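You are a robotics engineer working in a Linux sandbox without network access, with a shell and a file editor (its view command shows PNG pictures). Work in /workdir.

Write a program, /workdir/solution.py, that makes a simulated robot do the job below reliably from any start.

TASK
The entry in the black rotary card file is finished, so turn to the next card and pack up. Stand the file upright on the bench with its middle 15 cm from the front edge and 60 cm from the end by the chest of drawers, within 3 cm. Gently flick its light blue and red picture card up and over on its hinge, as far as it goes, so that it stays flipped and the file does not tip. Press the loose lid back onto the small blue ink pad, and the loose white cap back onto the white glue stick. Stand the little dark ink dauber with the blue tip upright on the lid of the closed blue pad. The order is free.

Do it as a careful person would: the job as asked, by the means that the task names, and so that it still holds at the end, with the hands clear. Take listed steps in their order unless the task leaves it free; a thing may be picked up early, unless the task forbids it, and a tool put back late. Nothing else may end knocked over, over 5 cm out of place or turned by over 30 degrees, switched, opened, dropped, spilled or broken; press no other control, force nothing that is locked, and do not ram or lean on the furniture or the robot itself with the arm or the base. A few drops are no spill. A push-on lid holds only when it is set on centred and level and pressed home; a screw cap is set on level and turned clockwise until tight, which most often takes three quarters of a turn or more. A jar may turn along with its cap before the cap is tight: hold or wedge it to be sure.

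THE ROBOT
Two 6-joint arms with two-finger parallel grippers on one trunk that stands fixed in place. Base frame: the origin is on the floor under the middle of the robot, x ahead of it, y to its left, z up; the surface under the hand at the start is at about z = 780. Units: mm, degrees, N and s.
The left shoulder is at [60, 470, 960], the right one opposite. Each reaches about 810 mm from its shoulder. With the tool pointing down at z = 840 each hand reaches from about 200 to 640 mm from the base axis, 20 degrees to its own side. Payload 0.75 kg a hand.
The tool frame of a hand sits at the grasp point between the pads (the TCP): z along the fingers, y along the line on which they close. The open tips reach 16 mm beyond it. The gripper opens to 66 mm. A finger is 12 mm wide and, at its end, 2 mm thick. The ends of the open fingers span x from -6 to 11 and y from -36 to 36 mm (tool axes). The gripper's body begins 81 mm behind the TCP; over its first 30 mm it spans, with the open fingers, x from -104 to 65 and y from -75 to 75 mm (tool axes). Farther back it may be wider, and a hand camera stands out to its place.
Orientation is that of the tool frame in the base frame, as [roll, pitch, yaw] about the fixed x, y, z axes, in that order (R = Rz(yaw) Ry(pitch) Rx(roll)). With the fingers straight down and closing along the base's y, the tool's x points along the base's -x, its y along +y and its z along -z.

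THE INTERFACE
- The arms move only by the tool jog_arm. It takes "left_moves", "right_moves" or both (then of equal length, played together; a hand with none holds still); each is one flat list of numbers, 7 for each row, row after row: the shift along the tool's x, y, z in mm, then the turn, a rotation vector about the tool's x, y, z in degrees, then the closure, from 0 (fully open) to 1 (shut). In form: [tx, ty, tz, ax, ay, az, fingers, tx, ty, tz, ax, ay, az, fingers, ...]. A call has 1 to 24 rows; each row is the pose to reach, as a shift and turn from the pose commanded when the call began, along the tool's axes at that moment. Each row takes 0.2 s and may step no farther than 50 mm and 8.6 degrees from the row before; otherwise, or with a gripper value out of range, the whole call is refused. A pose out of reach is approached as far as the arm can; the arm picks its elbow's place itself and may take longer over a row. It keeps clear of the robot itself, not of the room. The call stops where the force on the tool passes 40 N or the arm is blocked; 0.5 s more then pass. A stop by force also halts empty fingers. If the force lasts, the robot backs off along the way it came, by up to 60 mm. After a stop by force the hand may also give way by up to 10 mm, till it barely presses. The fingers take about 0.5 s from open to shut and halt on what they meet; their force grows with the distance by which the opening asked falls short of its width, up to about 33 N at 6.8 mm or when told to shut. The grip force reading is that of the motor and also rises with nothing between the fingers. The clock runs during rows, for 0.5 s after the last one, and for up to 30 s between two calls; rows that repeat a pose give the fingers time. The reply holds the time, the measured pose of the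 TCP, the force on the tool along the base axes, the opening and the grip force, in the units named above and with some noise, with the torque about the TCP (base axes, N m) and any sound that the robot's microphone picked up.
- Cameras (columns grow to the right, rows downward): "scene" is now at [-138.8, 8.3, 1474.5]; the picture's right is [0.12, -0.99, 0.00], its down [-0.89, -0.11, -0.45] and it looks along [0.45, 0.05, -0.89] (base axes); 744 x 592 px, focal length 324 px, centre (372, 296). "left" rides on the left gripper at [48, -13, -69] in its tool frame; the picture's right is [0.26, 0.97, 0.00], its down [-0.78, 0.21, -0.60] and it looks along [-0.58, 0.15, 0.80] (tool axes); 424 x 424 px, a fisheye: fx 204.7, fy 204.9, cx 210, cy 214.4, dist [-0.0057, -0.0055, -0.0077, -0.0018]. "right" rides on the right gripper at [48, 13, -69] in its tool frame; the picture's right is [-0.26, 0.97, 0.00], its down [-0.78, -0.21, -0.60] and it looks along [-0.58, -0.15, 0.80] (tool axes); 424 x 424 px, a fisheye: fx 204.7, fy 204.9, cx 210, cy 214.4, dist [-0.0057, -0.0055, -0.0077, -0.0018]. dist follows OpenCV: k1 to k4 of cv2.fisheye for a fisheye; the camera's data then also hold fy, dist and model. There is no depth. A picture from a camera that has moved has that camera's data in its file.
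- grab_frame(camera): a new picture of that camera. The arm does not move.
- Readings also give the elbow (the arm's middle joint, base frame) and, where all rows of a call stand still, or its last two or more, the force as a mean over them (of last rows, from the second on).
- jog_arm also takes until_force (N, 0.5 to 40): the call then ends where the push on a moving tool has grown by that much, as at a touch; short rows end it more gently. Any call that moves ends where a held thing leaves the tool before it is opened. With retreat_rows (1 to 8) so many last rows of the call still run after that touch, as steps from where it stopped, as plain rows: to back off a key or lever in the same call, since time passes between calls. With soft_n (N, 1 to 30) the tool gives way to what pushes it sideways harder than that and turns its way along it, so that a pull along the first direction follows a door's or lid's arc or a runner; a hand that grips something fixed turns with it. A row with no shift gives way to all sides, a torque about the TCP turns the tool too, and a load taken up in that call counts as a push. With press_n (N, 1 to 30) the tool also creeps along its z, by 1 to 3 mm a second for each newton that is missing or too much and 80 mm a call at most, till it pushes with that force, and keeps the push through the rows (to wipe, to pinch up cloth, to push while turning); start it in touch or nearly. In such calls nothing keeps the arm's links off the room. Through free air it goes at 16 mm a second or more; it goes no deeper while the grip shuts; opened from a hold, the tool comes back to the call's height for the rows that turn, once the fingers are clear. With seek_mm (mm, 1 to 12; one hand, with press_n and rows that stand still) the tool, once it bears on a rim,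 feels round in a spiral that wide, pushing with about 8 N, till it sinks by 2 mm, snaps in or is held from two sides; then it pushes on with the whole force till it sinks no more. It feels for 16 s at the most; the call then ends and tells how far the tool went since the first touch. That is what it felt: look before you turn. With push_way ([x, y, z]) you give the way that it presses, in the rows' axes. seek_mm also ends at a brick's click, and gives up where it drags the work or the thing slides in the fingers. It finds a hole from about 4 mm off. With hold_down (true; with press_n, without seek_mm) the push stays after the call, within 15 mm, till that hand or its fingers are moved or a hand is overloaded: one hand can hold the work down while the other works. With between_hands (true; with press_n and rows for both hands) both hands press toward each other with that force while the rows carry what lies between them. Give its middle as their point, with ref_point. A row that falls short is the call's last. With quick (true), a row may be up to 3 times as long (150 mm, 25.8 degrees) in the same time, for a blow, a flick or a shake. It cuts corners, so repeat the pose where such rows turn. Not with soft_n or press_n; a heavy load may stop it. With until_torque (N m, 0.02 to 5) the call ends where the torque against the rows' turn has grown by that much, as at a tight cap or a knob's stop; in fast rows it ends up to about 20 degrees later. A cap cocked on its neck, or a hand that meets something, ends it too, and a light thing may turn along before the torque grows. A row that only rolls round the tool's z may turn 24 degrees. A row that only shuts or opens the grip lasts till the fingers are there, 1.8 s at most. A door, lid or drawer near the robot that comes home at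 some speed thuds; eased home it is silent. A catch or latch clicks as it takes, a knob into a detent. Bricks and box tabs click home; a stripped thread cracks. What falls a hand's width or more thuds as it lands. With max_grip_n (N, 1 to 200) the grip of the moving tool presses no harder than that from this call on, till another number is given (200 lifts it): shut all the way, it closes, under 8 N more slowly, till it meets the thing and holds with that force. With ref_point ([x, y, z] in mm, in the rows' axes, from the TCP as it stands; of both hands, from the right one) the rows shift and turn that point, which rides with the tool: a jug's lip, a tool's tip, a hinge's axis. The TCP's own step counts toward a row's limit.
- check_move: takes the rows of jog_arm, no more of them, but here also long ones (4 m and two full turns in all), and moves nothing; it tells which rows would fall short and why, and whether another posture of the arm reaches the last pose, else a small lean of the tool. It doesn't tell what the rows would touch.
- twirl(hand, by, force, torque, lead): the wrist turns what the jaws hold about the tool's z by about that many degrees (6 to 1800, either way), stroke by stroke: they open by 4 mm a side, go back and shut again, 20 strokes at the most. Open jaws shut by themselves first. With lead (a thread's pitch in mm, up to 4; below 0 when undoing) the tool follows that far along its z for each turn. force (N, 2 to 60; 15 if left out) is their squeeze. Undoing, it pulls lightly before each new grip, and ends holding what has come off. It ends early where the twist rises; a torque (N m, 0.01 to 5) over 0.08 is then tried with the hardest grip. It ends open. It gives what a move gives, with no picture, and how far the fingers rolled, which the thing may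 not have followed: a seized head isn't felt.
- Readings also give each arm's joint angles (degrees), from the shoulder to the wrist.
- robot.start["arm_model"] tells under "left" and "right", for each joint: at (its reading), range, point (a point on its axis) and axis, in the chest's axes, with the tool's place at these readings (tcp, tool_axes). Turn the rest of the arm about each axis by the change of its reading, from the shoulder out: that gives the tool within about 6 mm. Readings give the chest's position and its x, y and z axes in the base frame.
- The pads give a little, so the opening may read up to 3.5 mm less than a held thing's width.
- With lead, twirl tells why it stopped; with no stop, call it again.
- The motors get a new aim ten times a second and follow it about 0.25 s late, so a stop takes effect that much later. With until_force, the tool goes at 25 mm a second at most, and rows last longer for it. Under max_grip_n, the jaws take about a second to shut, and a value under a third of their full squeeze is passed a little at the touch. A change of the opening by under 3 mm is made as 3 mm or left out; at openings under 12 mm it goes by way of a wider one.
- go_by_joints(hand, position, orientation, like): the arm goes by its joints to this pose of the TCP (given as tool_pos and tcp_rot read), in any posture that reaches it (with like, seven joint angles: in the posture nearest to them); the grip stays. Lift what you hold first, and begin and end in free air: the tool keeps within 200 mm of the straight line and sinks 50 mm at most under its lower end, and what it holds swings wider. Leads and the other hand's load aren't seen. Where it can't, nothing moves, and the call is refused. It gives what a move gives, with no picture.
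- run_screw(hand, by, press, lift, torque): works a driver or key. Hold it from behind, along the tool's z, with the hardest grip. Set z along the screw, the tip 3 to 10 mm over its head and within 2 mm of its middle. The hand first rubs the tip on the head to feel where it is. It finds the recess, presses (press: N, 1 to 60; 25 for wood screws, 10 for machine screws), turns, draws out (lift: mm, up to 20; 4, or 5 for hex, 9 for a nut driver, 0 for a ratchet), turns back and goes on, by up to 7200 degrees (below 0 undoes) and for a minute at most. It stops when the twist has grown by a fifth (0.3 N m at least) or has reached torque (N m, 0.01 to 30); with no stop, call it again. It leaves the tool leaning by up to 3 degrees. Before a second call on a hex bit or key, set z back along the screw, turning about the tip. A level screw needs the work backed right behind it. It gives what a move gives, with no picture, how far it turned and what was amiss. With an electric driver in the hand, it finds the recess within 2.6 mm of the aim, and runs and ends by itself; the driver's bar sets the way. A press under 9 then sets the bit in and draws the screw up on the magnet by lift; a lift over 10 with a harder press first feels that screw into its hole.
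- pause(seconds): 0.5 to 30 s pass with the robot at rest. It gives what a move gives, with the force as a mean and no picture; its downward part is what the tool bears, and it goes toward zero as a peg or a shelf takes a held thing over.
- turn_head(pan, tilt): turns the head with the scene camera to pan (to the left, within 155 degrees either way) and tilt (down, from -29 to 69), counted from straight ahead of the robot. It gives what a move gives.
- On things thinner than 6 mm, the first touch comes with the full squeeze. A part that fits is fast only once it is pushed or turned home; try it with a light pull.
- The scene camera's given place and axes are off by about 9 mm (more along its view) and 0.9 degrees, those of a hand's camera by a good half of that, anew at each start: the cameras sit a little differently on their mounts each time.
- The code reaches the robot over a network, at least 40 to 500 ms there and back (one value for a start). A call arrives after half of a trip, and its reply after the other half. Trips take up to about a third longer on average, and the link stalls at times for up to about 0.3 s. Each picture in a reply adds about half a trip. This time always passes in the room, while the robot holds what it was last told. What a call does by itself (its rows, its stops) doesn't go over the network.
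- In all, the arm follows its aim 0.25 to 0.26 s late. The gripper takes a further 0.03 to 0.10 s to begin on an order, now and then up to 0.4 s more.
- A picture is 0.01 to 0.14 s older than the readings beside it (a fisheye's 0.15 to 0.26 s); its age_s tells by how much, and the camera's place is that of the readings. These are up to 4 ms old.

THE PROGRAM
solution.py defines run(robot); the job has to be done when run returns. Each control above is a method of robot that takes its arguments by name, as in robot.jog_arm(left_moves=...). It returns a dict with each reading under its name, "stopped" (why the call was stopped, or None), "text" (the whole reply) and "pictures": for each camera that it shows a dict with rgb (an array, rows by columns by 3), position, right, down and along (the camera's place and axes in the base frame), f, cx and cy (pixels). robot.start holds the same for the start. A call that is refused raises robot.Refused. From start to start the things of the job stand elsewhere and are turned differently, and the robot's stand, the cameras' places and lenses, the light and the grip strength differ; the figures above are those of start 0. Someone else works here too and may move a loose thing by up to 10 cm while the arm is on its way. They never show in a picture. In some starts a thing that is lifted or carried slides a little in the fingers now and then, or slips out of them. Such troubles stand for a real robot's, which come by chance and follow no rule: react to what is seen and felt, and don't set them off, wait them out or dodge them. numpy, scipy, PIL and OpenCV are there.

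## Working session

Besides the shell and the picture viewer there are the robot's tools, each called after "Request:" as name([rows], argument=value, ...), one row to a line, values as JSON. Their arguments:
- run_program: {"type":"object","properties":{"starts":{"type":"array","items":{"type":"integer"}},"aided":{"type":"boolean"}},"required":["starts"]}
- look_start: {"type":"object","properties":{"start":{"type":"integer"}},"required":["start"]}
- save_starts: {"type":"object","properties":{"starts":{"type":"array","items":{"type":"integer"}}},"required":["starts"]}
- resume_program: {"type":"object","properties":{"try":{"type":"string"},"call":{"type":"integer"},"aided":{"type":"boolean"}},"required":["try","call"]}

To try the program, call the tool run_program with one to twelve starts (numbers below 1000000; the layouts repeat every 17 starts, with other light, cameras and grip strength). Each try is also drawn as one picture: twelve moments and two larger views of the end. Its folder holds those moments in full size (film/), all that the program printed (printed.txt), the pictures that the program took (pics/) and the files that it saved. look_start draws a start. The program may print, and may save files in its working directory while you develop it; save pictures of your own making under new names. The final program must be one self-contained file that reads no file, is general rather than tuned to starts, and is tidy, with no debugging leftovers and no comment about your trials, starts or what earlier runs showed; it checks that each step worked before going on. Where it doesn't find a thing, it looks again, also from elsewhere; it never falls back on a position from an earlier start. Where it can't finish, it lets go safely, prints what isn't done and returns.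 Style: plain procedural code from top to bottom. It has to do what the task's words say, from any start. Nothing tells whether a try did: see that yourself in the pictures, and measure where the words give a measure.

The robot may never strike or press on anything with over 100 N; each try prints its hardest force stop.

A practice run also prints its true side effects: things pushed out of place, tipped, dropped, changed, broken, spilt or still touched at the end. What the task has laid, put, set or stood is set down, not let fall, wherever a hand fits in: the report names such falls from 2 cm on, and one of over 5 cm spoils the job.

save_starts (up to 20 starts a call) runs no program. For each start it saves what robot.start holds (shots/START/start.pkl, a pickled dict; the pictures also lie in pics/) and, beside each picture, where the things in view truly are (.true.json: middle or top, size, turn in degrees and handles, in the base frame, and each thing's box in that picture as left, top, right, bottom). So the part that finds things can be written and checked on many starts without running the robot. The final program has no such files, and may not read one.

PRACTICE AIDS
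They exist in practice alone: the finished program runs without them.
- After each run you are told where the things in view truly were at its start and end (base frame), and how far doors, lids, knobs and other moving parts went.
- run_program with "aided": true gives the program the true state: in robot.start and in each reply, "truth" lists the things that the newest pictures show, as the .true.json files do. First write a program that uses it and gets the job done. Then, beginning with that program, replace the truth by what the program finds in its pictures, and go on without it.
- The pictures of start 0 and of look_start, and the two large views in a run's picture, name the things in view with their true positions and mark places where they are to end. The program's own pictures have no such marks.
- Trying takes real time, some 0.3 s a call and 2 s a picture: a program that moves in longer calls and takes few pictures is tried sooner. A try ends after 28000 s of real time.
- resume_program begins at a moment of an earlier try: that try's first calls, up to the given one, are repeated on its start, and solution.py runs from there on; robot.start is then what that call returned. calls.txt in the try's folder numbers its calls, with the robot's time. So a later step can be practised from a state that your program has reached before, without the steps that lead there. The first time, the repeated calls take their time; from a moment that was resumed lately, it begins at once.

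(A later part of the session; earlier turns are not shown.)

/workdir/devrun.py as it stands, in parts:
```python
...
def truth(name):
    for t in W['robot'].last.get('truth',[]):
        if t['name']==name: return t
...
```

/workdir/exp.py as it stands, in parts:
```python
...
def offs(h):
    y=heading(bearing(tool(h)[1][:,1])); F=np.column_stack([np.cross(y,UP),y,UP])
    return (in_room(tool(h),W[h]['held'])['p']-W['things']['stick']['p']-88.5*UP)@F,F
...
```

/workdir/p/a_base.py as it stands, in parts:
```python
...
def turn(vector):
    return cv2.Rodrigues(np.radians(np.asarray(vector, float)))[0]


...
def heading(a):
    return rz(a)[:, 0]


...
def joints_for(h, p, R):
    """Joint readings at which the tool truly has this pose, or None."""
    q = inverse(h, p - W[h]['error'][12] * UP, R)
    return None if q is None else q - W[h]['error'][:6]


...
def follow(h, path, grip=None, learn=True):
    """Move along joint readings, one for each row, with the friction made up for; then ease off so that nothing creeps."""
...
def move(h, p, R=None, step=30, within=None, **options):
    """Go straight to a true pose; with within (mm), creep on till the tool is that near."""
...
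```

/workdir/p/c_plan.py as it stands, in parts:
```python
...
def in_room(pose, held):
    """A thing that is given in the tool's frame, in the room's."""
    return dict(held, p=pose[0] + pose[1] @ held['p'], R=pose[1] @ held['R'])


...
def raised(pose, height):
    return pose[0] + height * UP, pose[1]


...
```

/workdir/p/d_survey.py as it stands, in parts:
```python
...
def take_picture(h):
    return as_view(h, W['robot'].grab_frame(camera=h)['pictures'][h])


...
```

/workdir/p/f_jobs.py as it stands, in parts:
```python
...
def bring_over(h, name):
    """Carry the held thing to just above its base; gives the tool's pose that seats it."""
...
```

View /workdir/v/a.png

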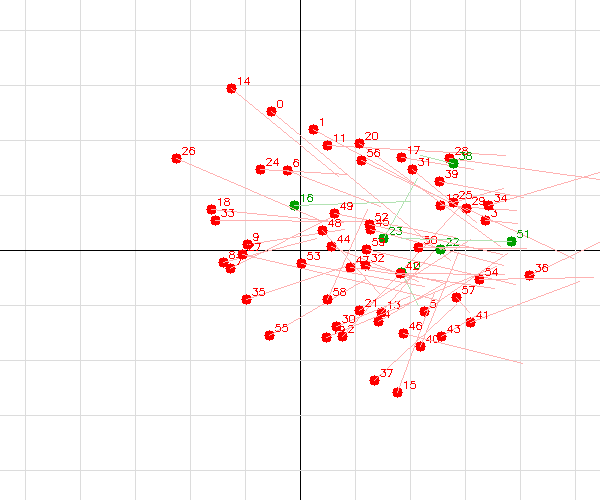

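```bash
cd /workdir; ls; ls p old; wc -l p/*.py; cat p/f_jobs.py
```

```text
__pycache__
a.txt
b.txt
dev.py
devrun.py
dv.py
eps.pkl
exp.json
exp.py
exp2.py
fitk.py
harness.py
kin.py
lay.pkl
let.pkl
mont.py
old
p
pics
rate0.pkl
rate1.pkl
runs
sfm.py
shots
solution.py
start0
t1.py
t10.py
t11.py
t12.py
t13.py
t14.py
t15.py
t16.py
t17.py
t18.py
t19.py
t2.py
t20.py
t21.py
t22.py
t23.py
t24.py
t25.py
t26.py
t27.py
t28.py
t29.py
t3.py
t30.py
t31.py
t32.py
t33.py
t34.py
t35.py
t36.py
t37.py
t38.py
t39.py
t4.py
t40.py
t41.py
t42.py
t43.py
t44.py
t45.py
t46.py
t47.py
t48.py
t49.py
t5.py
t50.py
t51.py
t52.py
t53.py
t54.py
t55.py
t56.py
t57.py
t58.py
t59.py
t6.py
t60.py
t61.py
t62.py
t63.py
t64.py
t65.py
t66.py
t67.py
t68.py
t69.py
t7.py
t70.py
t71.py
t72.py
t73.py
t74.py
t75.py
t76.py
t8.py
t9.py
v
xl.py
zoom.py
old:
p009
p010
p010b
p012

p:
a_base.py
b_cam.py
b_see.py
c_plan.py
d_survey.py
e_hand.py
f_jobs.py
  259 p/a_base.py
  297 p/b_cam.py
  311 p/b_see.py
  144 p/c_plan.py
  108 p/d_survey.py
  227 p/e_hand.py
  270 p/f_jobs.py
 1616 total


# ---------------------------------------------------------------- the card file

def knob_grip(file, side, flip, tilt):
    """Pose of the tool with one finger outside a knob and one inside the hub next to it."""
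    R = pointing(yaw_of(file) + 90 + 180 * flip, tilt)
    return with_tips(placed(file, AXLE + [side * 46, 0, 0]) - 8.5 * R[:, 2], R)


def flick_pose(file, flip, slope, radius, lift):
    """Pose of the open hand with its lower fingertip at a radius and angle from the axle, pointing at the file from the front."""
    along, back = file['R'][:, 0] * (-1) ** flip, file['R'][:, 1]
    z = np.cos(np.radians(slope)) * back - np.sin(np.radians(slope)) * UP
    R = np.column_stack([along, np.cross(z, along), z])
    tip = TIP + [0, -34 * np.sign(R[2, 1]), 0]
    return placed(dict(file, lift=lift), np.array([0, -radius, 0.0]), 1) - R @ tip, R


def plan_flick(file):
    points = hand_points(66)
    return min((sum(pose_cost(h, flick_pose(file, flip, slope, radius, lift), points, ['file'])
                    for radius, lift in ((70, 10), (45, 80), (45, 140))) / 2
                + misgiving(h, flick_pose(file, flip, slope, 60, 30)) + ((slope - 36) / 8) ** 2, h, flip, slope)
               for h in SIDE for flip in (0, 1) for slope in (28, 36, 44))


def file_at_goal(yaw):
    return standing('file', W['goal'] + 7 * heading(yaw + 90), yaw)


def at_goal(file):
    return norm(file['p'] - file_at_goal(yaw_of(file))['p']) < 14


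def plan_carry(file):
    """The hand and grip that carry the file best, and the turn at which it can then be flicked."""
    points, plans = hand_points(36), []
    ends = [(plan_flick(file_at_goal(yaw))[0], yaw) for yaw in range(0, 360, 15)]
    for h in SIDE:
        for grip in ((side, flip, tilt) for side in (-1, 1) for flip in (0, 1) for tilt in (0, -15, 15, -30, 30)):
            start = knob_grip(file, *grip)
            taking = pose_cost(h, start, points, ['file']) + misgiving(h, start) + (grip[2] / 25) ** 2
            loaded = hand_points(36, in_hand(start, file))
            for flicking, yaw in ends:
                if np.isfinite(cost := taking + flicking + (wrap(yaw - yaw_of(file)) / 150) ** 2):
                    plans.append((cost + pose_cost(h, knob_grip(file_at_goal(yaw), *grip), loaded, ['file']), h, grip, yaw))
    plans = [plan for plan in sorted(plans)[:80] if plan[0] < min(plans)[0] + 10]
    for highest in (0, 50, 190):
        for cost, h, grip, yaw in plans:
            start, end = knob_grip(file, *grip), knob_grip(file_at_goal(yaw), *grip)
            if route(h, raised(start, 14), raised(end, 14), hand_points(20, in_hand(start, file)), 20, ['file'], highest):
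                return cost, h, grip, yaw
    raise Trouble('no way to carry the file')


def carry_file():
    for _ in range(3):
        _, h, grip, yaw = plan_carry(whereabouts('file'))
        if look(h, 'file', knob_grip(W['things']['file'], *grip)):
            break
    else:
        raise Trouble('the file does not stay in one place')
    if not at_goal(W['things']['file']):
        take(h, 'file', knob_grip(W['things']['file'], *grip), 21, 200, 7)
        W[h]['load'] = FILE_WEIGHT
        move(h, *raised(tool(h), 14), step=8, within=4)
        observe(h)
        travel(h, raised(tool_for(file_at_goal(yaw), W[h]['held']), 14), step=20)
        observe(h)
        set_down(h, tool_for(file_at_goal(yaw), W[h]['held']))
        look(h, 'file', knob_grip(W['things']['file'], *grip))
    if not at_goal(W['things']['file']):
        raise Trouble('the file is not at its place')


def flick_card():
    for _ in range(3):
        cost, h, flip, slope = plan_flick(whereabouts('file'))
        if not np.isfinite(cost):
            raise Trouble('no way to reach the card')
        if look(h, 'file', flick_pose(W['things']['file'], flip, slope, 60, 30)):
            break
    else:
        raise Trouble('the file does not stay in one place')
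    file = W['things']['file']
    if file['kind'] == 'file':
        travel(h, flick_pose(file, flip, slope, 70, 10), 0)
        move(h, *flick_pose(file, flip, slope, 58, 8), step=8, within=1)
        file = fit_thing(file, [observe(h)], [1, 1, 1, 0.01, 0.01, 1, 1.5], 3)
        if file['share'] < 0.25:
            raise Trouble('the file has been moved')
        under = min(file['lift'], 11) - 3.5
        for radius in (54, 45):
            move(h, *flick_pose(file, flip, slope, radius, under), step=4, within=0.8)
        arc = np.linspace(under, 140, 34)[1:]
        follow(h, [joints_for(h, *flick_pose(file, flip, slope, np.interp(lift, [25, 90], [44, 38]), lift)) for lift in arc])
        move(h, *flick_pose(file, flip, slope, 36, 157), step=4, learn=False)
        move(h, *raised(tool(h), 45))
        W['things']['file'] = dict(file, kind='flipped', lift=LIFTS['flipped'])
        look(h, 'file', flick_pose(file, flip, slope, 60, 100))
    if W['things']['file']['kind'] != 'flipped':
        raise Trouble('the card did not stay flipped')


# ---------------------------------------------------------------- lid, cap and dauber

# what it goes on, the height of its foot on that, how far it is lowered over that, and the height of the fingertips on it
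STACKS = {'lid': ('pad', 8, 5, 2.5), 'cap': ('stick', 88.5, 17.5, 18), 'dauber': ('lid', 10.5, 0, 7)}

# heights over its seat: where it is last centred, to which it is lowered to feel for the rim, and where it counts as caught on that
PROBES = {'lid': (8, 0, 5.5), 'cap': (14.5, 6.5, 9.5)}

# offsets, ahead of the camera and across, at which it is tried in turn
PECKS = ((0, 0), (1.4, 0), (-1.4, 0), (0.7, 1.2), (-0.7, -1.2), (0.7, -1.2), (-0.7, 1.2), (2.8, 0), (-2.8, 0))


def side_grip(thing, yaw, tilt):
    """Pose of the tool with the fingers on both sides of a small thing, and its width between them."""
    height = STACKS[thing['name']][3] + 5 * abs(np.sin(np.radians(tilt)))
    width = {'lid': 46.4 if yaw % 180 else 33.3, 'cap': 31.4, 'dauber': 17}[thing['name']]
    return with_tips(thing['p'] + height * UP, pointing(yaw_of(thing) + yaw, tilt)), width


def seated(name, yaw):
    base, height = W['things'][STACKS[name][0]], STACKS[name][1]
    return standing(name, base['p'], yaw_of(base) + yaw, base['p'][2] + height)


def plan_seat(h, held, width, roll=None):
    """The cost of the best way to turn the held thing on its base, and that turn."""
    name, points, plans = held['name'], hand_points(width + 14), [(np.inf, 0)]
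    for yaw in range(0, 360, 180 if name == 'lid' else 15):
        pose = tool_for(seated(name, yaw), held)
        if np.isfinite(cost := pose_cost(h, pose, points, [name, STACKS[name][0]]) + strain(h, raised(pose, 25))):
            plans.append((cost + (0 if roll is None else (joints_for(h, *pose)[5] - roll) / 120) ** 2, yaw))
    return min(plans)


def plan_stack(thing):
    """The hand and grip that bring a thing best from where it stands onto its base."""
    name, plans = thing['name'], [(np.inf, 'left', 0, 0)]
    for h in SIDE:
        for tilt in (0, 12, -12, 24, -24, 34, -34, 42):
            ends = {}
            for yaw in range(0, 360, 90 if name == 'lid' else 15):
                pose, width = side_grip(thing, yaw, tilt)
                cost = pose_cost(h, pose, hand_points(width + 18), [name]) + (tilt / 20) ** 2 + 0.5 * (width > 40)
                if np.isfinite(cost):
                    key = yaw if name == 'lid' else 0
                    if key not in ends:
                        ends[key] = plan_seat(h, in_hand(pose, thing), width)[0]
                    plans.append((cost + ends[key] + misgiving(h, pose) + (joints_for(h, *pose)[5] / 200) ** 2, h, yaw, tilt))
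    return min(plans)


def pick_up(name):
    for _ in range(3):
        whereabouts(STACKS[name][0])
        cost, h, yaw, tilt = plan_stack(whereabouts(name))
        if not np.isfinite(cost):
            raise Trouble('no way to bring the %s to the %s' % (name, STACKS[name][0]))
        if look(h, name, side_grip(W['things'][name], yaw, tilt)[0]):
            take(h, name, *side_grip(W['things'][name], yaw, tilt), 15 if name == 'dauber' else 200)
            move(h, *raised(tool(h), 15), step=12)
            observe(h)
            return h
    raise Trouble('the %s does not stay in one place' % name)


def bring_over(h, name):
    """Carry the held thing to just above its base; gives the tool's pose that seats it."""
    a, (base, _, depth, _) = W[h], STACKS[name]
    for _ in range(4):
        cost, yaw = plan_seat(h, a['held'], a['width'], a['q'][5])
        if not np.isfinite(cost):
            raise Trouble("the %s is out of this hand's reach" % base)
        if look(h, base, raised(tool_for(seated(name, yaw), a['held']), depth)):
            known = W['things'][base]
            travel(h, raised(tool_for(seated(name, yaw), a['held']), depth + 14), step=20)
            if not missing(known, observe(h)):
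                return tool_for(seated(name, yaw), a['held'])
    raise Trouble('the %s does not stay in one place' % base)


def snap_on(h, name, end):
    """Lower the lid or cap here and there about a pose till it slips over the rim, and press it. True if it snapped."""
    (near, low, caught), depth = PROBES[name], STACKS[name][2]
    aside = heading(bearing(end[1][:, 1]))
    ahead = np.cross(aside, UP)
    # seen at a slant, the rounded cap seems to stand farther ahead than it does
    bias = 0.4 + 3.3 * ahead @ end[1][:, 2] if name == 'cap' else 0
    W['heard'] = ''
    for x, y in PECKS:
        aim = end[0] + (x + bias) * ahead + y * aside, end[1]
        move(h, *raised(aim, depth + 3), step=8, within=1.2)
        move(h, *raised(aim, near), step=4, learn=False)
        if tool(h)[0][2] < aim[0][2] + near + 1.5 and norm((tool(h)[0] - aim[0])[:2]) > 0.5:
            move(h, *raised(aim, near), step=4, within=0.7)
        move(h, *raised(aim, low), step=4, learn=False)
        if tool(h)[0][2] < aim[0][2] + caught:
            if low and not is_home():
                move(h, *aim, step=4, learn=False)
            press(h, aim)
            if is_home():
                return True
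    move(h, *raised(end, depth + 14), step=8)
    return False


def close(name):
    """Press the lid or the cap home, and see that the closed thing stands there."""
    (base, height, *_), closed = STACKS[name], 'capped stick' if name == 'cap' else name
    if name in W['pressed']:
        hunt(closed)
        return
    h = pick_up(name)
    if not any(snap_on(h, name, bring_over(h, name)) for _ in range(2)):
        raise Trouble('the %s does not snap on' % name)
    pose, known = tool(h), W['things'].pop(base)
    let_go(h, BENCH + height)
    if not is_home():
        W['things'][base] = known
        raise Trouble('the %s did not stay on' % name)
    W['pressed'].add(name)
    if name == 'cap':
        W['things'][closed] = dict(standing(closed, W['things'].pop(name)['p']), name=closed)
    look(h, closed, pose)


def stand_dauber():
    h = pick_up('dauber')
    end = bring_over(h, 'dauber')
    lid = W['things']['lid']
    set_down(h, end, lid['floor'] + STACKS['dauber'][1])
    if not look(h, 'dauber', end) or norm((W['things']['dauber']['p'] - lid['p'])[:2]) > 7:
        raise Trouble('the dauber does not stand on the middle of the lid')


# ---------------------------------------------------------------- the job

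STEPS = {'file': (carry_file, 'the file is not at its place'),
         'card': (flick_card, 'the card is not flipped'),
         'cap': (lambda: close('cap'), 'the glue stick does not stand there with its cap on'),
         'lid': (lambda: close('lid'), 'the lid is not on the ink pad'),
         'dauber': (stand_dauber, 'the dauber does not stand on the lid'),
         'last look': (lambda: hunt('file'), 'the file was not seen at the end')}


def run(robot):
    set_up(robot)
    failures = dict.fromkeys(STEPS, 0)
    undone = set(STEPS)
    known = attempt(get_to_know) or attempt(get_to_know)
    while known and (ready := [step for step in STEPS if step in undone and failures[step] < 4
                               and not (step == 'dauber' and 'lid' in undone)]):
        step = min(ready, key=lambda step: failures[step] // 2)
        W['tried'] = []
        if attempt(STEPS[step][0]):
            undone.remove(step)
        else:
            failures[step] += 1
            W['failed'] += W['tried']
            if not all(any(attempt(recover, h) for _ in range(5)) for h in SIDE):
                break
        if file := W['things'].get('file'):
            undone |= {step for step, holds in (('file', at_goal(file)), ('card', file['kind'] == 'flipped')) if not holds}
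    for h in SIDE:
        attempt(park, h)
    print('Not done: ' + '; '.join(STEPS[step][1] for step in STEPS if step in undone) if undone else 'All done.')
```

```bash
cd /workdir; cat p/a_base.py p/e_hand.py; cat exp.py exp2.py exp.json; cat devrun.py
```

```text
import numpy as np
import cv2
from scipy.optimize import least_squares
from scipy.spatial.transform import Rotation

BENCH = 780.0
UP = np.array([0.0, 0.0, 1.0])
SIDE = {'left': 1, 'right': -1}
LOW = np.array([-170.0, -100, 14, -140, 16, -168])
HIGH = np.array([170.0, 68, 165, 140, 122, 168])
STIFFNESS = np.array([1200, 2250, 3500, 170, 650, 170.0])

W = {}


class Trouble(Exception):
    """A step did not work out."""


def attempt(action, *arguments):
    """Do something; True if it worked."""
    try:
        action(*arguments)
    except (Trouble, W['robot'].Refused) as trouble:
        print('Setback:', trouble)
        return False
    return True


# ---------------------------------------------------------------- geometry

def turn(vector):
    return cv2.Rodrigues(np.radians(np.asarray(vector, float)))[0]


def rotvec(R):
    return Rotation.from_matrix(R).as_rotvec(degrees=True)


def rz(a):
    c, s = np.cos(np.radians(a)), np.sin(np.radians(a))
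    return np.array([[c, -s, 0], [s, c, 0], [0, 0, 1.0]])


def ry(a):
    c, s = np.cos(np.radians(a)), np.sin(np.radians(a))
    return np.array([[c, 0, s], [0, 1.0, 0], [-s, 0, c]])


def heading(a):
    return rz(a)[:, 0]


def bearing(v):
    return np.degrees(np.arctan2(v[1], v[0]))


def wrap(a, period=360):
    return (a + period / 2) % period - period / 2


def norm(v):
    return np.linalg.norm(v, axis=-1)


def pointing(yaw, tilt=0):
    """Tool axes with the camera behind the fingers as seen along yaw, and the fingers leaning that way by tilt."""
    return rz(yaw) @ ry(180 - tilt)


# ---------------------------------------------------------------- the arms

def forward(h, q):
    """TCP, tool axes, and each joint's axis and a point on it."""
    a = W[h]
    base = rz(q[0])
    elbow = a['shoulder'] + a['links'][0] * (base @ ry(q[1] + a['crank']))[:, 2]
    forearm = base @ ry(q[1] + q[2])
    wrist = elbow + a['links'][1] * forearm[:, 2]
    rolled = forearm @ rz(q[3])
    R = rolled @ ry(q[4]) @ rz(q[5])
    axes = np.array([UP, base[:, 1], base[:, 1], forearm[:, 2], rolled[:, 1], R[:, 2]])
    points = np.array([a['shoulder'], a['shoulder'], elbow, wrist, wrist, wrist])
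    return wrist + a['links'][2] * R[:, 2], R, axes, points


def inverse(h, p, R):
    """Joint angles for a pose, or None where it is out of the range that is used here."""
    a = W[h]
    upper, fore, hand = a['links']
    w = p - hand * R[:, 2] - a['shoulder']
    r, d = np.hypot(w[0], w[1]), norm(w)
    if not 150 < d < upper + fore - 8:
        return None
    lean = np.arctan2(r, w[2]) - np.arccos((upper ** 2 + d * d - fore ** 2) / (2 * upper * d))
    slope = np.degrees(np.arctan2(r - upper * np.sin(lean), w[2] - upper * np.cos(lean)))
    lean = np.degrees(lean) - a['crank']
    M = (rz(bearing(w)) @ ry(slope)).T @ R
    q = np.array([bearing(w), lean, slope - lean, bearing(M[:2, 2]),
                  np.degrees(np.arccos(np.clip(M[2, 2], -1, 1))), bearing([-M[2, 0], M[2, 1]])])
    return q if np.all(q > LOW) and np.all(q < HIGH) else None


def jacobian(p, axes, points):
    """Shift (mm) and turn (degrees) of a point on the tool for one degree of each joint."""
    return np.vstack([np.radians(np.cross(axes, p - points)).T, axes.T])


def take_readings(reply):
    W['reply'] = reply
    W['heard'] += str(reply.get('heard', ''))
    for h, s in SIDE.items():
        q = np.array(reply[h + '_joint angles'], float)[[0, 1, 3, 4, 5, 6]] * [-s, 1, 1, -s, 1, -s]
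        p, R, axes, points = forward(h, q)
        read = Rotation.from_euler('xyz', reply[h + '_tcp_rot'], degrees=True).as_matrix()
        weight = np.repeat([0.4, 1.0], 3)
        J = jacobian(p, axes, points) * weight[:, None]
        miss = np.r_[reply[h + '_tool_pos'] - p, rotvec(read @ R.T)] * weight
        W[h]['q'] = q + np.linalg.solve(J.T @ J + np.eye(6), J.T @ miss)
        W[h]['width'] = float(reply[h + '_width'])


def set_up(robot):
    W.clear()
    W.update(robot=robot, things={}, heard='', tried=[], failed=[], pressed=set())
    for h, s in SIDE.items():
        model = robot.start['arm_model'][h]
        at = np.array(model['point'], float) + robot.start['chest position']
        tcp = np.array(model['tcp'], float) + robot.start['chest position']
        upper = at[3] - at[1]
        W[h] = dict(
            shoulder=at[1], links=(norm(upper), norm(at[5] - at[3]), norm(tcp - at[5])),
            crank=np.degrees(np.arctan2(np.dot(np.cross(UP, upper), model['axis'][1]), upper[2])) - model['at'][1],
            error=np.zeros(13), grip=0.0, held=None, load=0.0, matches=[], tips=[],
            lag=np.zeros((6, 2)), lag_spread=np.array([np.diag([0.1, 0.06]) ** 2] * 6))
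        p = np.array(robot.start[h + '_tool_pos'], float)
        R = Rotation.from_euler('xyz', robot.start[h + '_tcp_rot'], degrees=True).as_matrix()
        picture = robot.start['pictures'][h]
        W[h]['mount'] = (picture['position'] - p) @ R, R.T @ picture_axes(picture)
    take_readings(robot.start)


def tool(h, q=None):
    """True pose of the tool for joint readings, by the calibration so far."""
    a = W[h]
    p, R = forward(h, (a['q'] if q is None else q) + a['error'][:6])[:2]
    return p + a['error'][12] * UP, R


def joints_for(h, p, R):
    """Joint readings at which the tool truly has this pose, or None."""
    q = inverse(h, p - W[h]['error'][12] * UP, R)
    return None if q is None else q - W[h]['error'][:6]


def lead(h, q, way):
    """How far the command must lie from a joint angle to bring the joint there, against weight, load and friction."""
    a = W[h]
    p, R, axes, points = forward(h, q)
    out = (np.array([points[2], points[3], p - 120 * R[:, 2]]) - points[0]) @ heading(q[0])
    moment = out @ [0.0074, 0.0034, 0.0059]
    sag = np.array([0, -0.22 - 0.2 * moment, -0.37, 0, -0.12, 0])
    band = np.array([0.09, 0.45 + 0.1 * moment, 0.33, 0.05, 0.12, 0.06])
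    levers = np.degrees(jacobian(p + R @ a['held']['p'] if a['held'] else p, axes, points)[2])
    return sag + a['load'] * levers / STIFFNESS + a['lag'][:, 0] + way * (band + a['lag'][:, 1])


def send(h, commands, grips, **options):
    """Play joint commands as rows of jog_arm."""
    a = W[h]
    poses = []
    p0, R0 = a['command']
    for q, grip in zip(commands, grips):
        p, R = forward(h, q)[:2]
        w = rotvec(R0.T @ R)
        n = int(max(norm(p - p0) / 48, norm(w) / 8.3)) + 1
        poses += [(p0 + (p - p0) * k / n, R0 @ turn(w * k / n), grip) for k in range(1, n + 1)]
        p0, R0 = p, R
    for first in range(0, len(poses), 24):
        p0, R0 = a['command']
        rows = [np.r_[(p - p0) @ R0, rotvec(R0.T @ R), grip] for p, R, grip in poses[first:first + 24]]
        reply = W['robot'].jog_arm(**{h + '_moves': np.ravel(rows).tolist()}, **options)
        take_readings(reply)
        *a['command'], a['grip'] = poses[first:first + 24][-1]
        if reply['stopped']:
            a['command'] = forward(h, a['q'])[:2]
            raise Trouble('the %s arm was stopped: %s' % (h, reply['stopped']))


def follow(h, path, grip=None, learn=True):
    """Move along joint readings, one for each row, with the friction made up for; then ease off so that nothing creeps."""
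    a = W[h]
    before, last, way, commands = a['q'], a['q'], np.zeros(6), []
    idle = np.abs(np.array(path) - before).max(0) < 0.04
    for q in path:
        way = np.where(~idle & (np.abs(q - last) > 0.004), np.sign(q - last), way)
        commands.append(q + lead(h, q, way))
        last = q
    commands += commands[-1:] * 2 + [last + lead(h, last, way * [1, 0.3, 0.5, 1, 1, 1])]
    send(h, commands, [a['grip'] if grip is None else grip] * len(commands))
    travel = np.abs(a['q'] - before)
    for j in np.flatnonzero(~idle & learn):
        P, H = a['lag_spread'][j], np.array([1, way[j]])
        P += np.diag([0.02 + 0.08 * min(travel.max() / 25, 1), 0.02]) ** 2
        gain = P @ H / (H @ P @ H + (0.16 + 0.15 * min(travel[j] / 15, 1)) ** 2)
        a['lag'][j] += gain * (last[j] - a['q'][j])
        P -= np.outer(gain, H @ P)
    a['lag'][:, 1] = np.clip(a['lag'][:, 1], [-0.05, -0.2, -0.15, -0.05, -0.1, -0.05], [0.1, 0.4, 0.3, 0.1, 0.15, 0.1])


def eased(n):
    """Fractions of a way, row by row, with a soft start and a softer end."""
    t = np.arange(1, n + 1) / n
    return t * t * (6 - 8 * t + 3 * t * t)


def straight(h, start, end, step, bulge=0):
    """Joint readings along a straight or evenly bowed way between two poses, or None where it cannot be followed."""
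    (p0, R0), (p1, R1) = start, end
    least = wrap(bearing(R1[:, 1]) - bearing(R0[:, 1]))
    for spin in (least, least - 360 * np.sign(least))[:1 + (abs(least) > 45)]:
        w = rotvec(rz(-spin) @ R1 @ R0.T)
        n = int(1.8 * max((norm(p1 - p0) + 2 * norm(bulge * np.ones(3))) / step, (abs(spin) + norm(w)) / min(7, step / 3))) + 1
        path = [joints_for(h, p0 + (p1 - p0) * t + 4 * t * (1 - t) * bulge, rz(spin * t) @ turn(w * t) @ R0) for t in np.r_[0, eased(n)]]
        if all(q is not None for q in path) and np.abs(np.diff(path, axis=0)).max() < 25:
            return path[1:]
    return None


def swing(h, q0, q1):
    """Joint readings along the way on which each joint turns evenly, or None where an end is out of reach."""
    if q0 is None or q1 is None:
        return None
    (p0, R0), (p1, R1) = tool(h, q0), tool(h, q1)
    n = int(1.8 * max(norm(p1 - p0) / 42, norm(rotvec(R1 @ R0.T)) / 7.5, np.abs(q1 - q0).max() / 9)) + 1
    return [q0 + (q1 - q0) * t for t in eased(n)]


def move(h, p, R=None, step=30, within=None, **options):
    """Go straight to a true pose; with within (mm), creep on till the tool is that near."""
    R = tool(h)[1] if R is None else R
    for _ in range(6):
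        path = straight(h, tool(h), (p, R), step)
        if path is None:
            raise Trouble('the %s hand cannot reach %s' % (h, np.round(p)))
        follow(h, path, **options)
        at, axes = tool(h)
        if within is None or (norm(at - p) < within and norm(rotvec(axes @ R.T)) < 0.5 + within / 2):
            return


def anchor(h, q):
    """Go to joint readings by an absolute command, after which the commanded pose is known."""
    a = W[h]
    a['command'] = p, R = forward(h, q + lead(h, q, 0))[:2]
    s = SIDE[h]
    take_readings(W['robot'].go_by_joints(
        hand=h, position=p.tolist(), orientation=Rotation.from_matrix(R).as_euler('xyz', degrees=True).tolist(),
        like=np.insert(q * [-s, 1, 1, -s, 1, -s], 2, 0).tolist()))


# ---------------------------------------------------------------- looking at a thing from near

# shifts along the tool's x and z, and tilts, from which a thing that has slid in the fingers is sought
SLIDES = ((0, 0, 0), (4, 0, 0), (-4, 0, 0), (0, 6, 0), (0, 0, -12), (0, 0, 12))
PIVOT = np.array([3, 0, 10.0])


def viewpoint(h, thing, pose):
    """A pose near the given one from which the hand's camera sees the thing large and whole, or None."""
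    a = W[h]
    width = a['width'] if a['held'] else 66
    points, corners = hand_points(width, a['held']), corners_of(thing)
    view = dict(a['view'], held=a['held'], width=width)
    clear, (at, axes) = unhidden(view), seat(a, a['error'][6:12])
    across = heading(bearing(pose[1][:, 1]))
    rated = []
    for up in (25, 40, 60, 85):
        for ahead in (-50, -25, 0, 20, 40, 60, 85):
            for side in (0, -30, 30):
                p = pose[0] + up * UP + ahead * np.cross(across, UP) + side * across
                eye = p + pose[1] @ at
                d = eye - corners.mean(0)
                seen = sample(clear, project(view, corners, (eye, pose[1] @ axes))).mean()
                central = 0.5 + 0.5 * ramp(-d @ pose[1] @ axes[:, 2] / norm(d), 0.72, 0.88)
                rated.append((seen ** 3 * central * d[2] / norm(d) / (abs(norm(d) - 105) + 105 + 0.4 * norm(p - pose[0])), p))
    for _, p in sorted(rated, key=lambda r: -r[0]):
        if np.isfinite(strain(h, (p, pose[1]))) and gaps((p, pose[1]), points).min() > 14:
            return p, pose[1]
    return None


def missing(thing, view):
    """True if the view shows the thing's place, but not its colours there."""
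    colour, points = PAINT[thing['kind']][0]
    shares, seen = from_above([view], placed(thing, points)[None].astype(np.float32))
    return (seen > 0.3).mean() > 0.4 and shares[seen > 0.3][:, colour].mean() < 0.2


def track(h, view):
    """Measure the held thing's outline against that of the first picture in the grip, and follow it where it has slid."""
    a, held = W[h], W[h]['held']
    read_colours(view)
    views = [dict(view, pose=seat(a, a['error'][6:12]))]
    if 'seen' not in held:
        held['seen'] = dict(fit_thing(held, views, [2, 0.5, 2, 0.5, 2, 0.5, 2], 3, True), pivot=PIVOT)
    before = held['seen']
    still = fit_thing(before, views, [0.15] * 7, 1, True)
    if still['share'] < 0.8 * before['share']:
        starts = [moved(before, np.array([x, 0, z, 0, tilt, 0, 0])) for x, z, tilt in SLIDES]
        now = max((fit_thing(start, views, [1.5, 0.5, 3, 1, 8, 1, 0.1], 4, True) for start in starts),
                  key=lambda fit: fit['share'] - 0.01 * norm(fit['p'] - before['p']) - 0.002 * norm(rotvec(fit['R'] @ before['R'].T)))
        if now['share'] > max(still['share'] + 0.15, 0.75 * before['share']):
            held.update(in_room((now['p'], now['R']), in_hand((before['p'], before['R']), held)), seen=now)


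def observe(h):
    """A picture from where the hand is. What it holds is measured in it, and things that have been moved are found again."""
    view = take_picture(h)
    if W[h]['held']:
        if W[h]['held']['name'] != 'file':
            track(h, view)
        view['held'] = W[h]['held']
        view['clear'] = unhidden(view)
    for name, thing in W['things'].items():
        if missing(thing, view):
            W['things'][name] = find(name, [view], around(thing['p'], 150), thing['floor']) or thing
    return view


def overlook(h, spot):
    """A pose from which the hand's camera sees the bench around a spot, or None."""
    p = np.r_[spot[:2], BENCH + 135]
    poses = [(p, rz(yaw) @ tool(h)[1] if W[h]['held'] else leaning(h, p, yaw, out)) for yaw in range(0, 360, 30) for out in (0, 20, 35)]
    return viewpoint(h, standing('file', spot), min(poses, key=lambda pose: strain(h, pose) + abs(bearing(-pose[1][:, 0])) / 200))


def hunt(name):
    """Look for a thing from above: first where it was, then farther and farther off."""
    spots = grid(W['free'], 140, BENCH).reshape(-1, 3) + [60, 60, 0]
    known, views = W['things'].get(name), []
    if known:
        spots = sorted([known['p'], *spots], key=lambda spot: norm(spot - known['p']))
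    for spot in spots:
        h = min([h for h in SIDE if W[h]['held']] or SIDE, key=lambda h: norm(spot - W[h]['shoulder']))
        if pose := overlook(h, spot):
            use(h)
            travel(h, pose, None if W[h]['held'] else 0)
            views.append(observe(h))
            for floor in dict.fromkeys([known['floor'] if known else BENCH, BENCH]):
                if thing := find(name, views[-4:], around(spot, 160), floor):
                    W['things'][name] = thing
                    return thing
    raise Trouble('the %s was not found' % name)


def whereabouts(name):
    return W['things'].get(name) or hunt(name)


def look(h, name, pose):
    """Measure a thing from near the pose at which the hand is to work on it. True if it is where it was taken to be."""
    known, views = W['things'][name], []
    W['tried'].append((h, *pose))
    use(h)
    for spot in filter(None, (viewpoint(h, known, raised(pose, more)) for more in (0, 45))):
        travel(h, spot, None if W[h]['held'] else 0)
        views.append(observe(h))
        thing = (find(name, views, around(W['things'][name]['p'], 55 if name == 'file' else 15), known['floor'])
                 or find(name, views, around(known['p'], 150), known['floor']))
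        if thing:
            thing = fit_thing(thing, views, NEARLY, *((3, True) if name in ('stick', 'cap') else (1,)))
            break
    else:
        thing = hunt(name)
    spin = wrap(yaw_of(thing) - yaw_of(known), TURNS.get(thing['kind'], 1e-6))
    W['things'][name] = dict(thing, R=rz(yaw_of(known) + spin))
    return norm(thing['p'] - known['p']) < 12 and abs(spin) < 10 and thing['kind'] == known['kind']


# ---------------------------------------------------------------- gripping, pressing and letting go

TIP = np.array([3, 0, 16.3])
FILE_WEIGHT = 3.5


def closure(width):
    return float(np.clip(1 - width / 66, 0, 1))


def with_tips(at, R):
    return at - R @ TIP, R


def set_fingers(h, grip, **options):
    """Open or shut the fingers while the arm holds still."""
    take_readings(W['robot'].jog_arm(**{h + '_moves': [0, 0, 0, 0, 0, 0, grip] * 4}, **options))
    W[h]['grip'] = grip


def take(h, name, pose, width, force, slack=9):
    """Go down round a thing of this width and grip it."""
    a, thing = W[h], W['things'][name]
    travel(h, raised(pose, 22), closure(width + 2 * slack))
    if missing(thing, observe(h)):
        raise Trouble('the %s has been moved' % name)
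    move(h, *raised(pose, 10), step=15, within=1.2)
    move(h, *pose, step=8, within=1.2)
    set_fingers(h, 1, max_grip_n=force)
    if abs(a['width'] - width + 1.3) > 4:
        raise Trouble('the fingers did not close on the %s' % name)
    held = in_hand(tool(h), W['things'].pop(name))
    a['held'] = dict(held, width=a['width'])
    if name != 'file':
        held['p'][1] = 0
    observe(h)


def ease_off(h):
    """Stop pushing or bearing, and stay."""
    W[h]['load'] = 0
    follow(h, [W[h]['q']], learn=False)


def let_go(h, floor=BENCH):
    """Open the fingers a little and draw them up; what they held now stands on this floor."""
    a = W[h]
    ease_off(h)
    if a['held']:
        thing = in_room(tool(h), a['held'])
        W['things'][thing['name']] = dict(thing, **standing(thing['kind'], thing['p'], yaw_of(thing), floor))
    a['held'] = None
    set_fingers(h, closure(a['width'] + 13))
    move(h, *raised(tool(h), 40), step=20)


def is_home():
    return W['heard'].rfind('snap') > W['heard'].rfind('pop')


def press(h, pose):
    """Push the tool down on a pose's plumb line with growing force, till something snaps home or the tool sinks too far."""
    a, trim = W[h], np.zeros(6)
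    for force in np.arange(2, 28, 2.5):
        if is_home() or tool(h)[0][2] < pose[0][2] - 4 or W['reply'][h + '_force'][2] > 30:
            break
        q = joints_for(h, np.r_[pose[0][:2], tool(h)[0][2]], pose[1])
        p, _, axes, points = forward(h, q)
        way = np.linalg.solve(jacobian(p, axes, points), [0, 0, -1, 0, 0, 0])
        trim += 0.5 * (q - a['q'])
        a['load'] = -force
        try:
            send(h, [q + trim + lead(h, q, np.clip(way / 0.02, -1, 1))] * 2, [a['grip']] * 2)
        except Trouble:
            break
    ease_off(h)


def set_down(h, pose, floor=BENCH):
    """Lower what the hand holds till it stands, and let go of it."""
    move(h, *raised(pose, 5), step=8, within=1.5)
    move(h, *raised(pose, -0.5), step=4, learn=False)
    let_go(h, floor)


def put_aside(h):
    """Stand what the hand holds on the nearest free place."""
    a = W[h]
    thing, points = in_room(tool(h), a['held']), hand_points(a['width'] + 14, a['held'])
    spots = grid(W['free'], 25, BENCH).reshape(-1, 3)[::-1] + [25, 0, 0]
    poses = [(norm(spot - thing['p']) / 40 + abs(spin) / 30, tool_for(standing(thing['kind'], spot, yaw_of(thing) + spin), a['held']))
             for spot in spots for spin in (0, -40, 40)]
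    pose = min(poses, key=lambda option: option[0] + pose_cost(h, option[1], points) + misgiving(h, option[1]))[1]
    W['failed'].append((h, *pose))
    travel(h, raised(pose, 14), step=20)
    set_down(h, pose)
    W['failed'].pop()


def recover(h):
    """After a step has failed: empty the hand safely and draw it up."""
    a = W[h]
    if a['held'] and abs(a['width'] - a['held']['width']) < 4:
        put_aside(h)
    elif a['held'] or tool(h)[0][2] < BENCH + 150:
        let_go(h)
exec(open('/workdir/devrun.py').read())
import json
def resume(robot,run,call):
    S=[]
    with open(f'/workdir/runs/{run}/state.pkl','rb') as f:
        while True:
            try: S.append(pickle.load(f))
            except EOFError: break
    st=next(s for s in S if s[0]==call)
    W.update(robot=Log(robot),heard='',tried=[],failed=[],pressed=set(),reply=robot.start); W.update(st[2])
    for h in SIDE: W[h]=st[3][h]; W[h]['matches']=[]
    [take_picture(h) for h in SIDE]; return next((h for h in SIDE if W[h]['held']),None)
def offs(h):
    y=heading(bearing(tool(h)[1][:,1])); F=np.column_stack([np.cross(y,UP),y,UP])
    return (in_room(tool(h),W[h]['held'])['p']-W['things']['stick']['p']-88.5*UP)@F,F
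def press2(h,pose,top):
    a, trim = W[h], np.zeros(6); s=''
    for force in np.arange(4, top, 2.5):
        q = joints_for(h, np.r_[pose[0][:2], tool(h)[0][2]], pose[1])
        p, _, axes, points = forward(h, q)
        way = np.linalg.solve(jacobian(p, axes, points), [0, 0, -1, 0, 0, 0])
        trim += 0.5 * (q - a['q']); a['load'] = -force
        send(h, [q + trim + lead(h, q, np.clip(way / 0.02, -1, 1))] * 2, [a['grip']] * 2)
        s+=' %.1f'%offs(h)[0][2]
        if offs(h)[0][2]<8.5: break
    s+=str(offs(h)[0]); ease_off(h); return s

def tru(h,tag):
    take_picture(h); d,F=offs(h); c,s=truth('glue stick cap'),truth('glue stick')
    print(tag,d,'cap-stick',(np.array(c['centre'])-s['centre'])@F-[0,0,52.5],'tilts',c['tilt'],s['tilt'],s['centre'],np.array(W['reply'][h+'_force'])@F,W['heard'])
def run(robot):
    P=json.load(open('/workdir/exp.json')); h=resume(robot,P['run'],P['call']); exec(open('/workdir/exp2.py').read(),dict(globals(),h=h,P=P))
rng=np.random.default_rng(1); rec=[]
end=bring_over(h,'cap'); d,F=offs(h)
for k in range(60):
    x,y=rng.uniform(-1,1,2)*[2.4,1.8]+P['c']
    aim=end[0]+F@[x,y,0],end[1]
    move(h,*raised(aim,19.5),step=8); 
    move(h,*raised(aim,13.3),step=4); d0=offs(h)[0]
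    move(h,*raised(aim,7.5),step=4,learn=False); d1=offs(h)[0]
    move(h,*raised(aim,19.5),step=8,learn=False)
    if k%3==2: take_picture(h)
    c,s=truth('glue stick cap'),truth('glue stick')
    rec.append((*d0,*d1,c['tilt'],*s['centre'][:2],s['yaw']))
np.save('pecks.npy',rec)
{"run":"014_start135","call":101,"c":[1,0]}
import glob, os, pickle, sys, time, traceback
sys.path.insert(0,'/workdir')
for f in sorted(glob.glob('/workdir/p/*.py')): exec(compile(open(f).read(),f,'exec'))
from harness import Log
np.set_printoptions(precision=1, suppress=True, linewidth=200)
START=int(os.getcwd().split('start')[-1].split('_')[0]) if 'start' in os.getcwd() else 0
_dbg=None
def note(*a):
    global _dbg
    if _dbg is None: _dbg=open('dbg.txt','w')
    print('%3d %5.1f'%(W['robot'].n,W['reply']['clock']),*a,file=_dbg,flush=True)
def short(x):
    if isinstance(x,dict) and 'p' in x: return f"<{x['kind']} {x['p']} r{rotvec(x['R'])} L{x['lift']:.1f} s{x.get('share',0):.2f}>"
    if isinstance(x,dict): return '{..}'
    if isinstance(x,(tuple,list)): return '('+' '.join(short(y) for y in x)+')'
    if isinstance(x,np.ndarray) and x.shape==(3,3): return 'R'
    if isinstance(x,float): return '%.2f'%x
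    return str(x)
def trace(name,after=None):
    f=globals()[name]
    def g(*a,**k):
        r=f(*a,**k); note(name,short(a),'->',short(r),after(*a) if after else ''); return r
    globals()[name]=g
def snap(tag=''):
    with open('state.pkl','ab') as f:
        pickle.dump((W['robot'].n,tag,{k:W[k] for k in ('things','free','goal') if k in W},{h:{k:v for k,v in W[h].items() if k not in('views','matches','view')} for h in SIDE}),f)
def truth(name):
    for t in W['robot'].last.get('truth',[]):
        if t['name']==name: return t
_tp=take_picture
def take_picture(h):
    v=_tp(h); snap(h); return v
trace('plan_carry'); trace('plan_stack'); trace('look',lambda h,n,p:short(W['things'].get(n))); trace('take',lambda h,*a:W[h]['width']); trace('let_go'); trace('hunt'); trace('snap_on'); trace('recover')
_send=send
def send(h,c,g,**k):
    try: _send(h,c,g,**k)
    finally:
        r=W['reply']
        if r.get('heard') or r['stopped'] or sys._getframe(1).f_code.co_name=='press': note('  ',sys._getframe(1).f_code.co_name,tool(h)[0],np.array(r[h+'_force']),r[h+'_width'],r.get('heard'),r['stopped'])
_att=attempt
def attempt(action,*a):
    def act(*a):
        try: action(*a)
        except Trouble as t: note('TROUBLE',t); raise
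        except Exception: note(traceback.format_exc()[-900:]); raise Trouble('BUG')
    return _att(act,*a)
_su=set_up
def set_up(robot): _su(Log(robot))
```

```bash
cd /workdir; cat > exp2.py <<'EOF'
rng=np.random.default_rng(1); rec=[]
end=bring_over(h,'cap'); d,F=offs(h)
low=-heading(W[h]['q'][0]); side=np.cross(UP,low)
print('low',low@F,'tilt',F[:,0]@end[1][:,2])
def poised(aim,z,e,th):
    c=in_room(aim,W[h]['held'])['p']; T=turn(th*side)
    return c+z*UP+e*low+T@(aim[0]-c),T@aim[1]
for name,(th,e0,e1,z1) in P['v'].items():
  out=[]
  for k in range(P['n']):
    x,y=[(0,0),(1.5,0),(-1.5,0),(0,1.5),(0,-1.5),(2.5,0),(-2.5,0),(0,2.5),(0,-2.5),(1.5,1.5),(-1.5,-1.5),(1.5,-1.5),(-1.5,1.5)][k]
    aim=end[0]+F@[x+P['c'][0],y+P['c'][1],0],end[1]
    move(h,*poised(aim,21,e0/2,th),step=12,within=1.2)
    move(h,*poised(aim,z1,e0,th),step=4,learn=False); d0=offs(h)[0]
    path=[(z1-t,e0+(e1-e0)*t,th) for t in (.25,.5,.75,1)]+[(z1-1+(4-z1)*t,e1*(1-t),th*(1-t)) for t in np.arange(1,7)/6]
    follow(h,[joints_for(h,*poised(aim,*s)) for s in path],learn=False); d1=offs(h)[0]
    move(h,*raised(aim,21),step=8,learn=False)
    take_picture(h)
    c,s=truth('glue stick cap'),truth('glue stick')
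    out.append('(%.1f %.1f) z%.1f>%.1f t%.0f'%(x,y,d0[2],d1[2],c['tilt']))
    if W['heard']: print('heard',W['heard']); break
  print(name,'; '.join(out),s['centre'])
  end=bring_over(h,'cap')
EOF
echo '{"run":"014_start135","call":101,"c":[1,0],"n":13,"v":{"a":[12,2,-2,12.5],"b":[12,2,0,11.5]}}' > exp.json; cat solution.py
```

```text
exec(open('/workdir/exp.py').read())
```

Request:
resume_program(try="014_start135", call=101, aided=true)

```text
start 135: the program ran to its end; ended at 546 s after 162 calls; force stops 0; side effects: glue stick/cap is still touched; picture: runs/019_start135/film.png
truly, at the start (base frame, mm): rotary card file middle [500.0, -54.0, 817.0], turned 171.0 degrees; bench front strip top [410.0, 280.0, 780.0], turned -90.0 degrees; front art card middle [502.0, -37.0, 846.0], turned to 0.0 degrees (shut 0.0, open -138.0); blue ink pad middle [577.0, 196.0, 786.0], turned 136.0 degrees; glue stick middle [604.0, -299.0, 833.0], turned 117.0 degrees; blue ink dauber middle [490.0, 316.0, 793.0], turned 38.0 degrees; blue ink pad lid middle [450.0, 220.0, 785.0], turned -90.0 degrees; glue stick cap middle [430.0, -170.0, 797.0], turned -90.0 degrees; back art card middle [494.0, -90.0, 851.0], turned to -0.0 degrees (shut 0.0, open 138.0); card file knob middle [498.0, -65.0, 824.0], turned to -0.0 degrees (shut 0.0, open 360.0); wet wipes pack middle [717.0, -162.0, 788.0], turned -84.0 degrees
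truly, at the end (base frame, mm): rotary card file middle [432.0, 57.0, 817.0], turned 165.0 degrees; bench front strip top [410.0, 280.0, 780.0], turned -90.0 degrees; front art card middle [423.0, 22.0, 852.0], turned to -138.0 degrees (shut 0.0, open -138.0); blue ink pad middle [577.0, 196.0, 786.0], turned 136.0 degrees; glue stick middle [605.0, -300.0, 833.0], turned 117.0 degrees; blue ink dauber middle [490.0, 316.0, 793.0], turned 38.0 degrees; blue ink pad lid middle [450.0, 220.0, 785.0], turned -90.0 degrees; glue stick cap middle [604.0, -301.0, 915.0], turned -73.0 degrees; manila tag middle [725.0, -365.0, 780.0], turned -94.0 degrees; wet wipes pack middle [717.0, -162.0, 788.0], turned -84.0 degrees; kraft card middle [720.0, -485.0, 780.0], turned -87.0 degrees; blank postcard middle [850.0, -375.0, 780.0], turned -2.0 degrees; stained wipe middle [836.0, -178.0, 780.0], its own corners [[799.0, -118.0, 780.0], [797.0, -221.0, 780.0], [857.0, -228.0, 780.0], [873.0, -134.0, 780.0]], 100% lying open; blank postcard middle [845.0, -485.0, 780.0], turned 3.0 degrees; acrylic stamp block middle [885.0, -173.0, 786.0], turned -85.0 degrees; white paper sheet middle [809.0, -70.0, 781.0], its own corners [[741.0, 26.0, 782.0], [761.0, -157.0, 780.0], [879.0, -174.0, 780.0], [855.0, 25.0, 782.0]], 100% lying open
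truly, parts that move: front art card turns from 0 (shut) to -138 (open) degrees: 0 at the start, -138 to 0 on the way, -138 at the end; back art card turns from 0 (shut) to 138 (open) degrees: -0 at the start, -0 to -0 on the way, -0 at the end; card file knob turns from 0 (shut) to 360 (open) degrees: -0 at the start, -0 to -0 on the way, -0 at the end
low [-1. -0.  0.] tilt 0.4059214276221468
a (0.0 0.0) z12.7>2.9 t0; (1.5 0.0) z11.7>3.5 t0; (-1.5 0.0) z15.0>11.3 t0; (0.0 1.5) z11.5>2.3 t0; (0.0 -1.5) z12.8>3.0 t0; (2.5 0.0) z10.9>2.6 t0; (-2.5 0.0) z14.9>2.8 t0; (0.0 2.5) z11.6>2.7 t0; (0.0 -2.5) z12.5>2.7 t0; (1.5 1.5) z13.3>2.4 t0; (-1.5 -1.5) z14.8>11.6 t0; (1.5 -1.5) z13.7>3.7 t1; (-1.5 1.5) z14.7>3.6 t0 [604.0, -300.0, 833.0]
b (0.0 0.0) z13.5>5.0 t0; (1.5 0.0) z11.9>4.5 t0; (-1.5 0.0) z13.1>5.8 t0; (0.0 1.5) z14.8>2.9 t0; (0.0 -1.5) z13.8>5.2 t0; (2.5 0.0) z15.0>12.8 t0; (-2.5 0.0) z15.2>11.9 t0; (0.0 2.5) z12.2>5.0 t0; (0.0 -2.5) z13.4>6.7 t0; (1.5 1.5) z13.0>4.9 t0; (-1.5 -1.5) z15.5>11.9 t0; (1.5 -1.5) z12.7>5.1 t0; (-1.5 1.5) z12.9>3.8 t1 [605.0, -300.0, 833.0]
```

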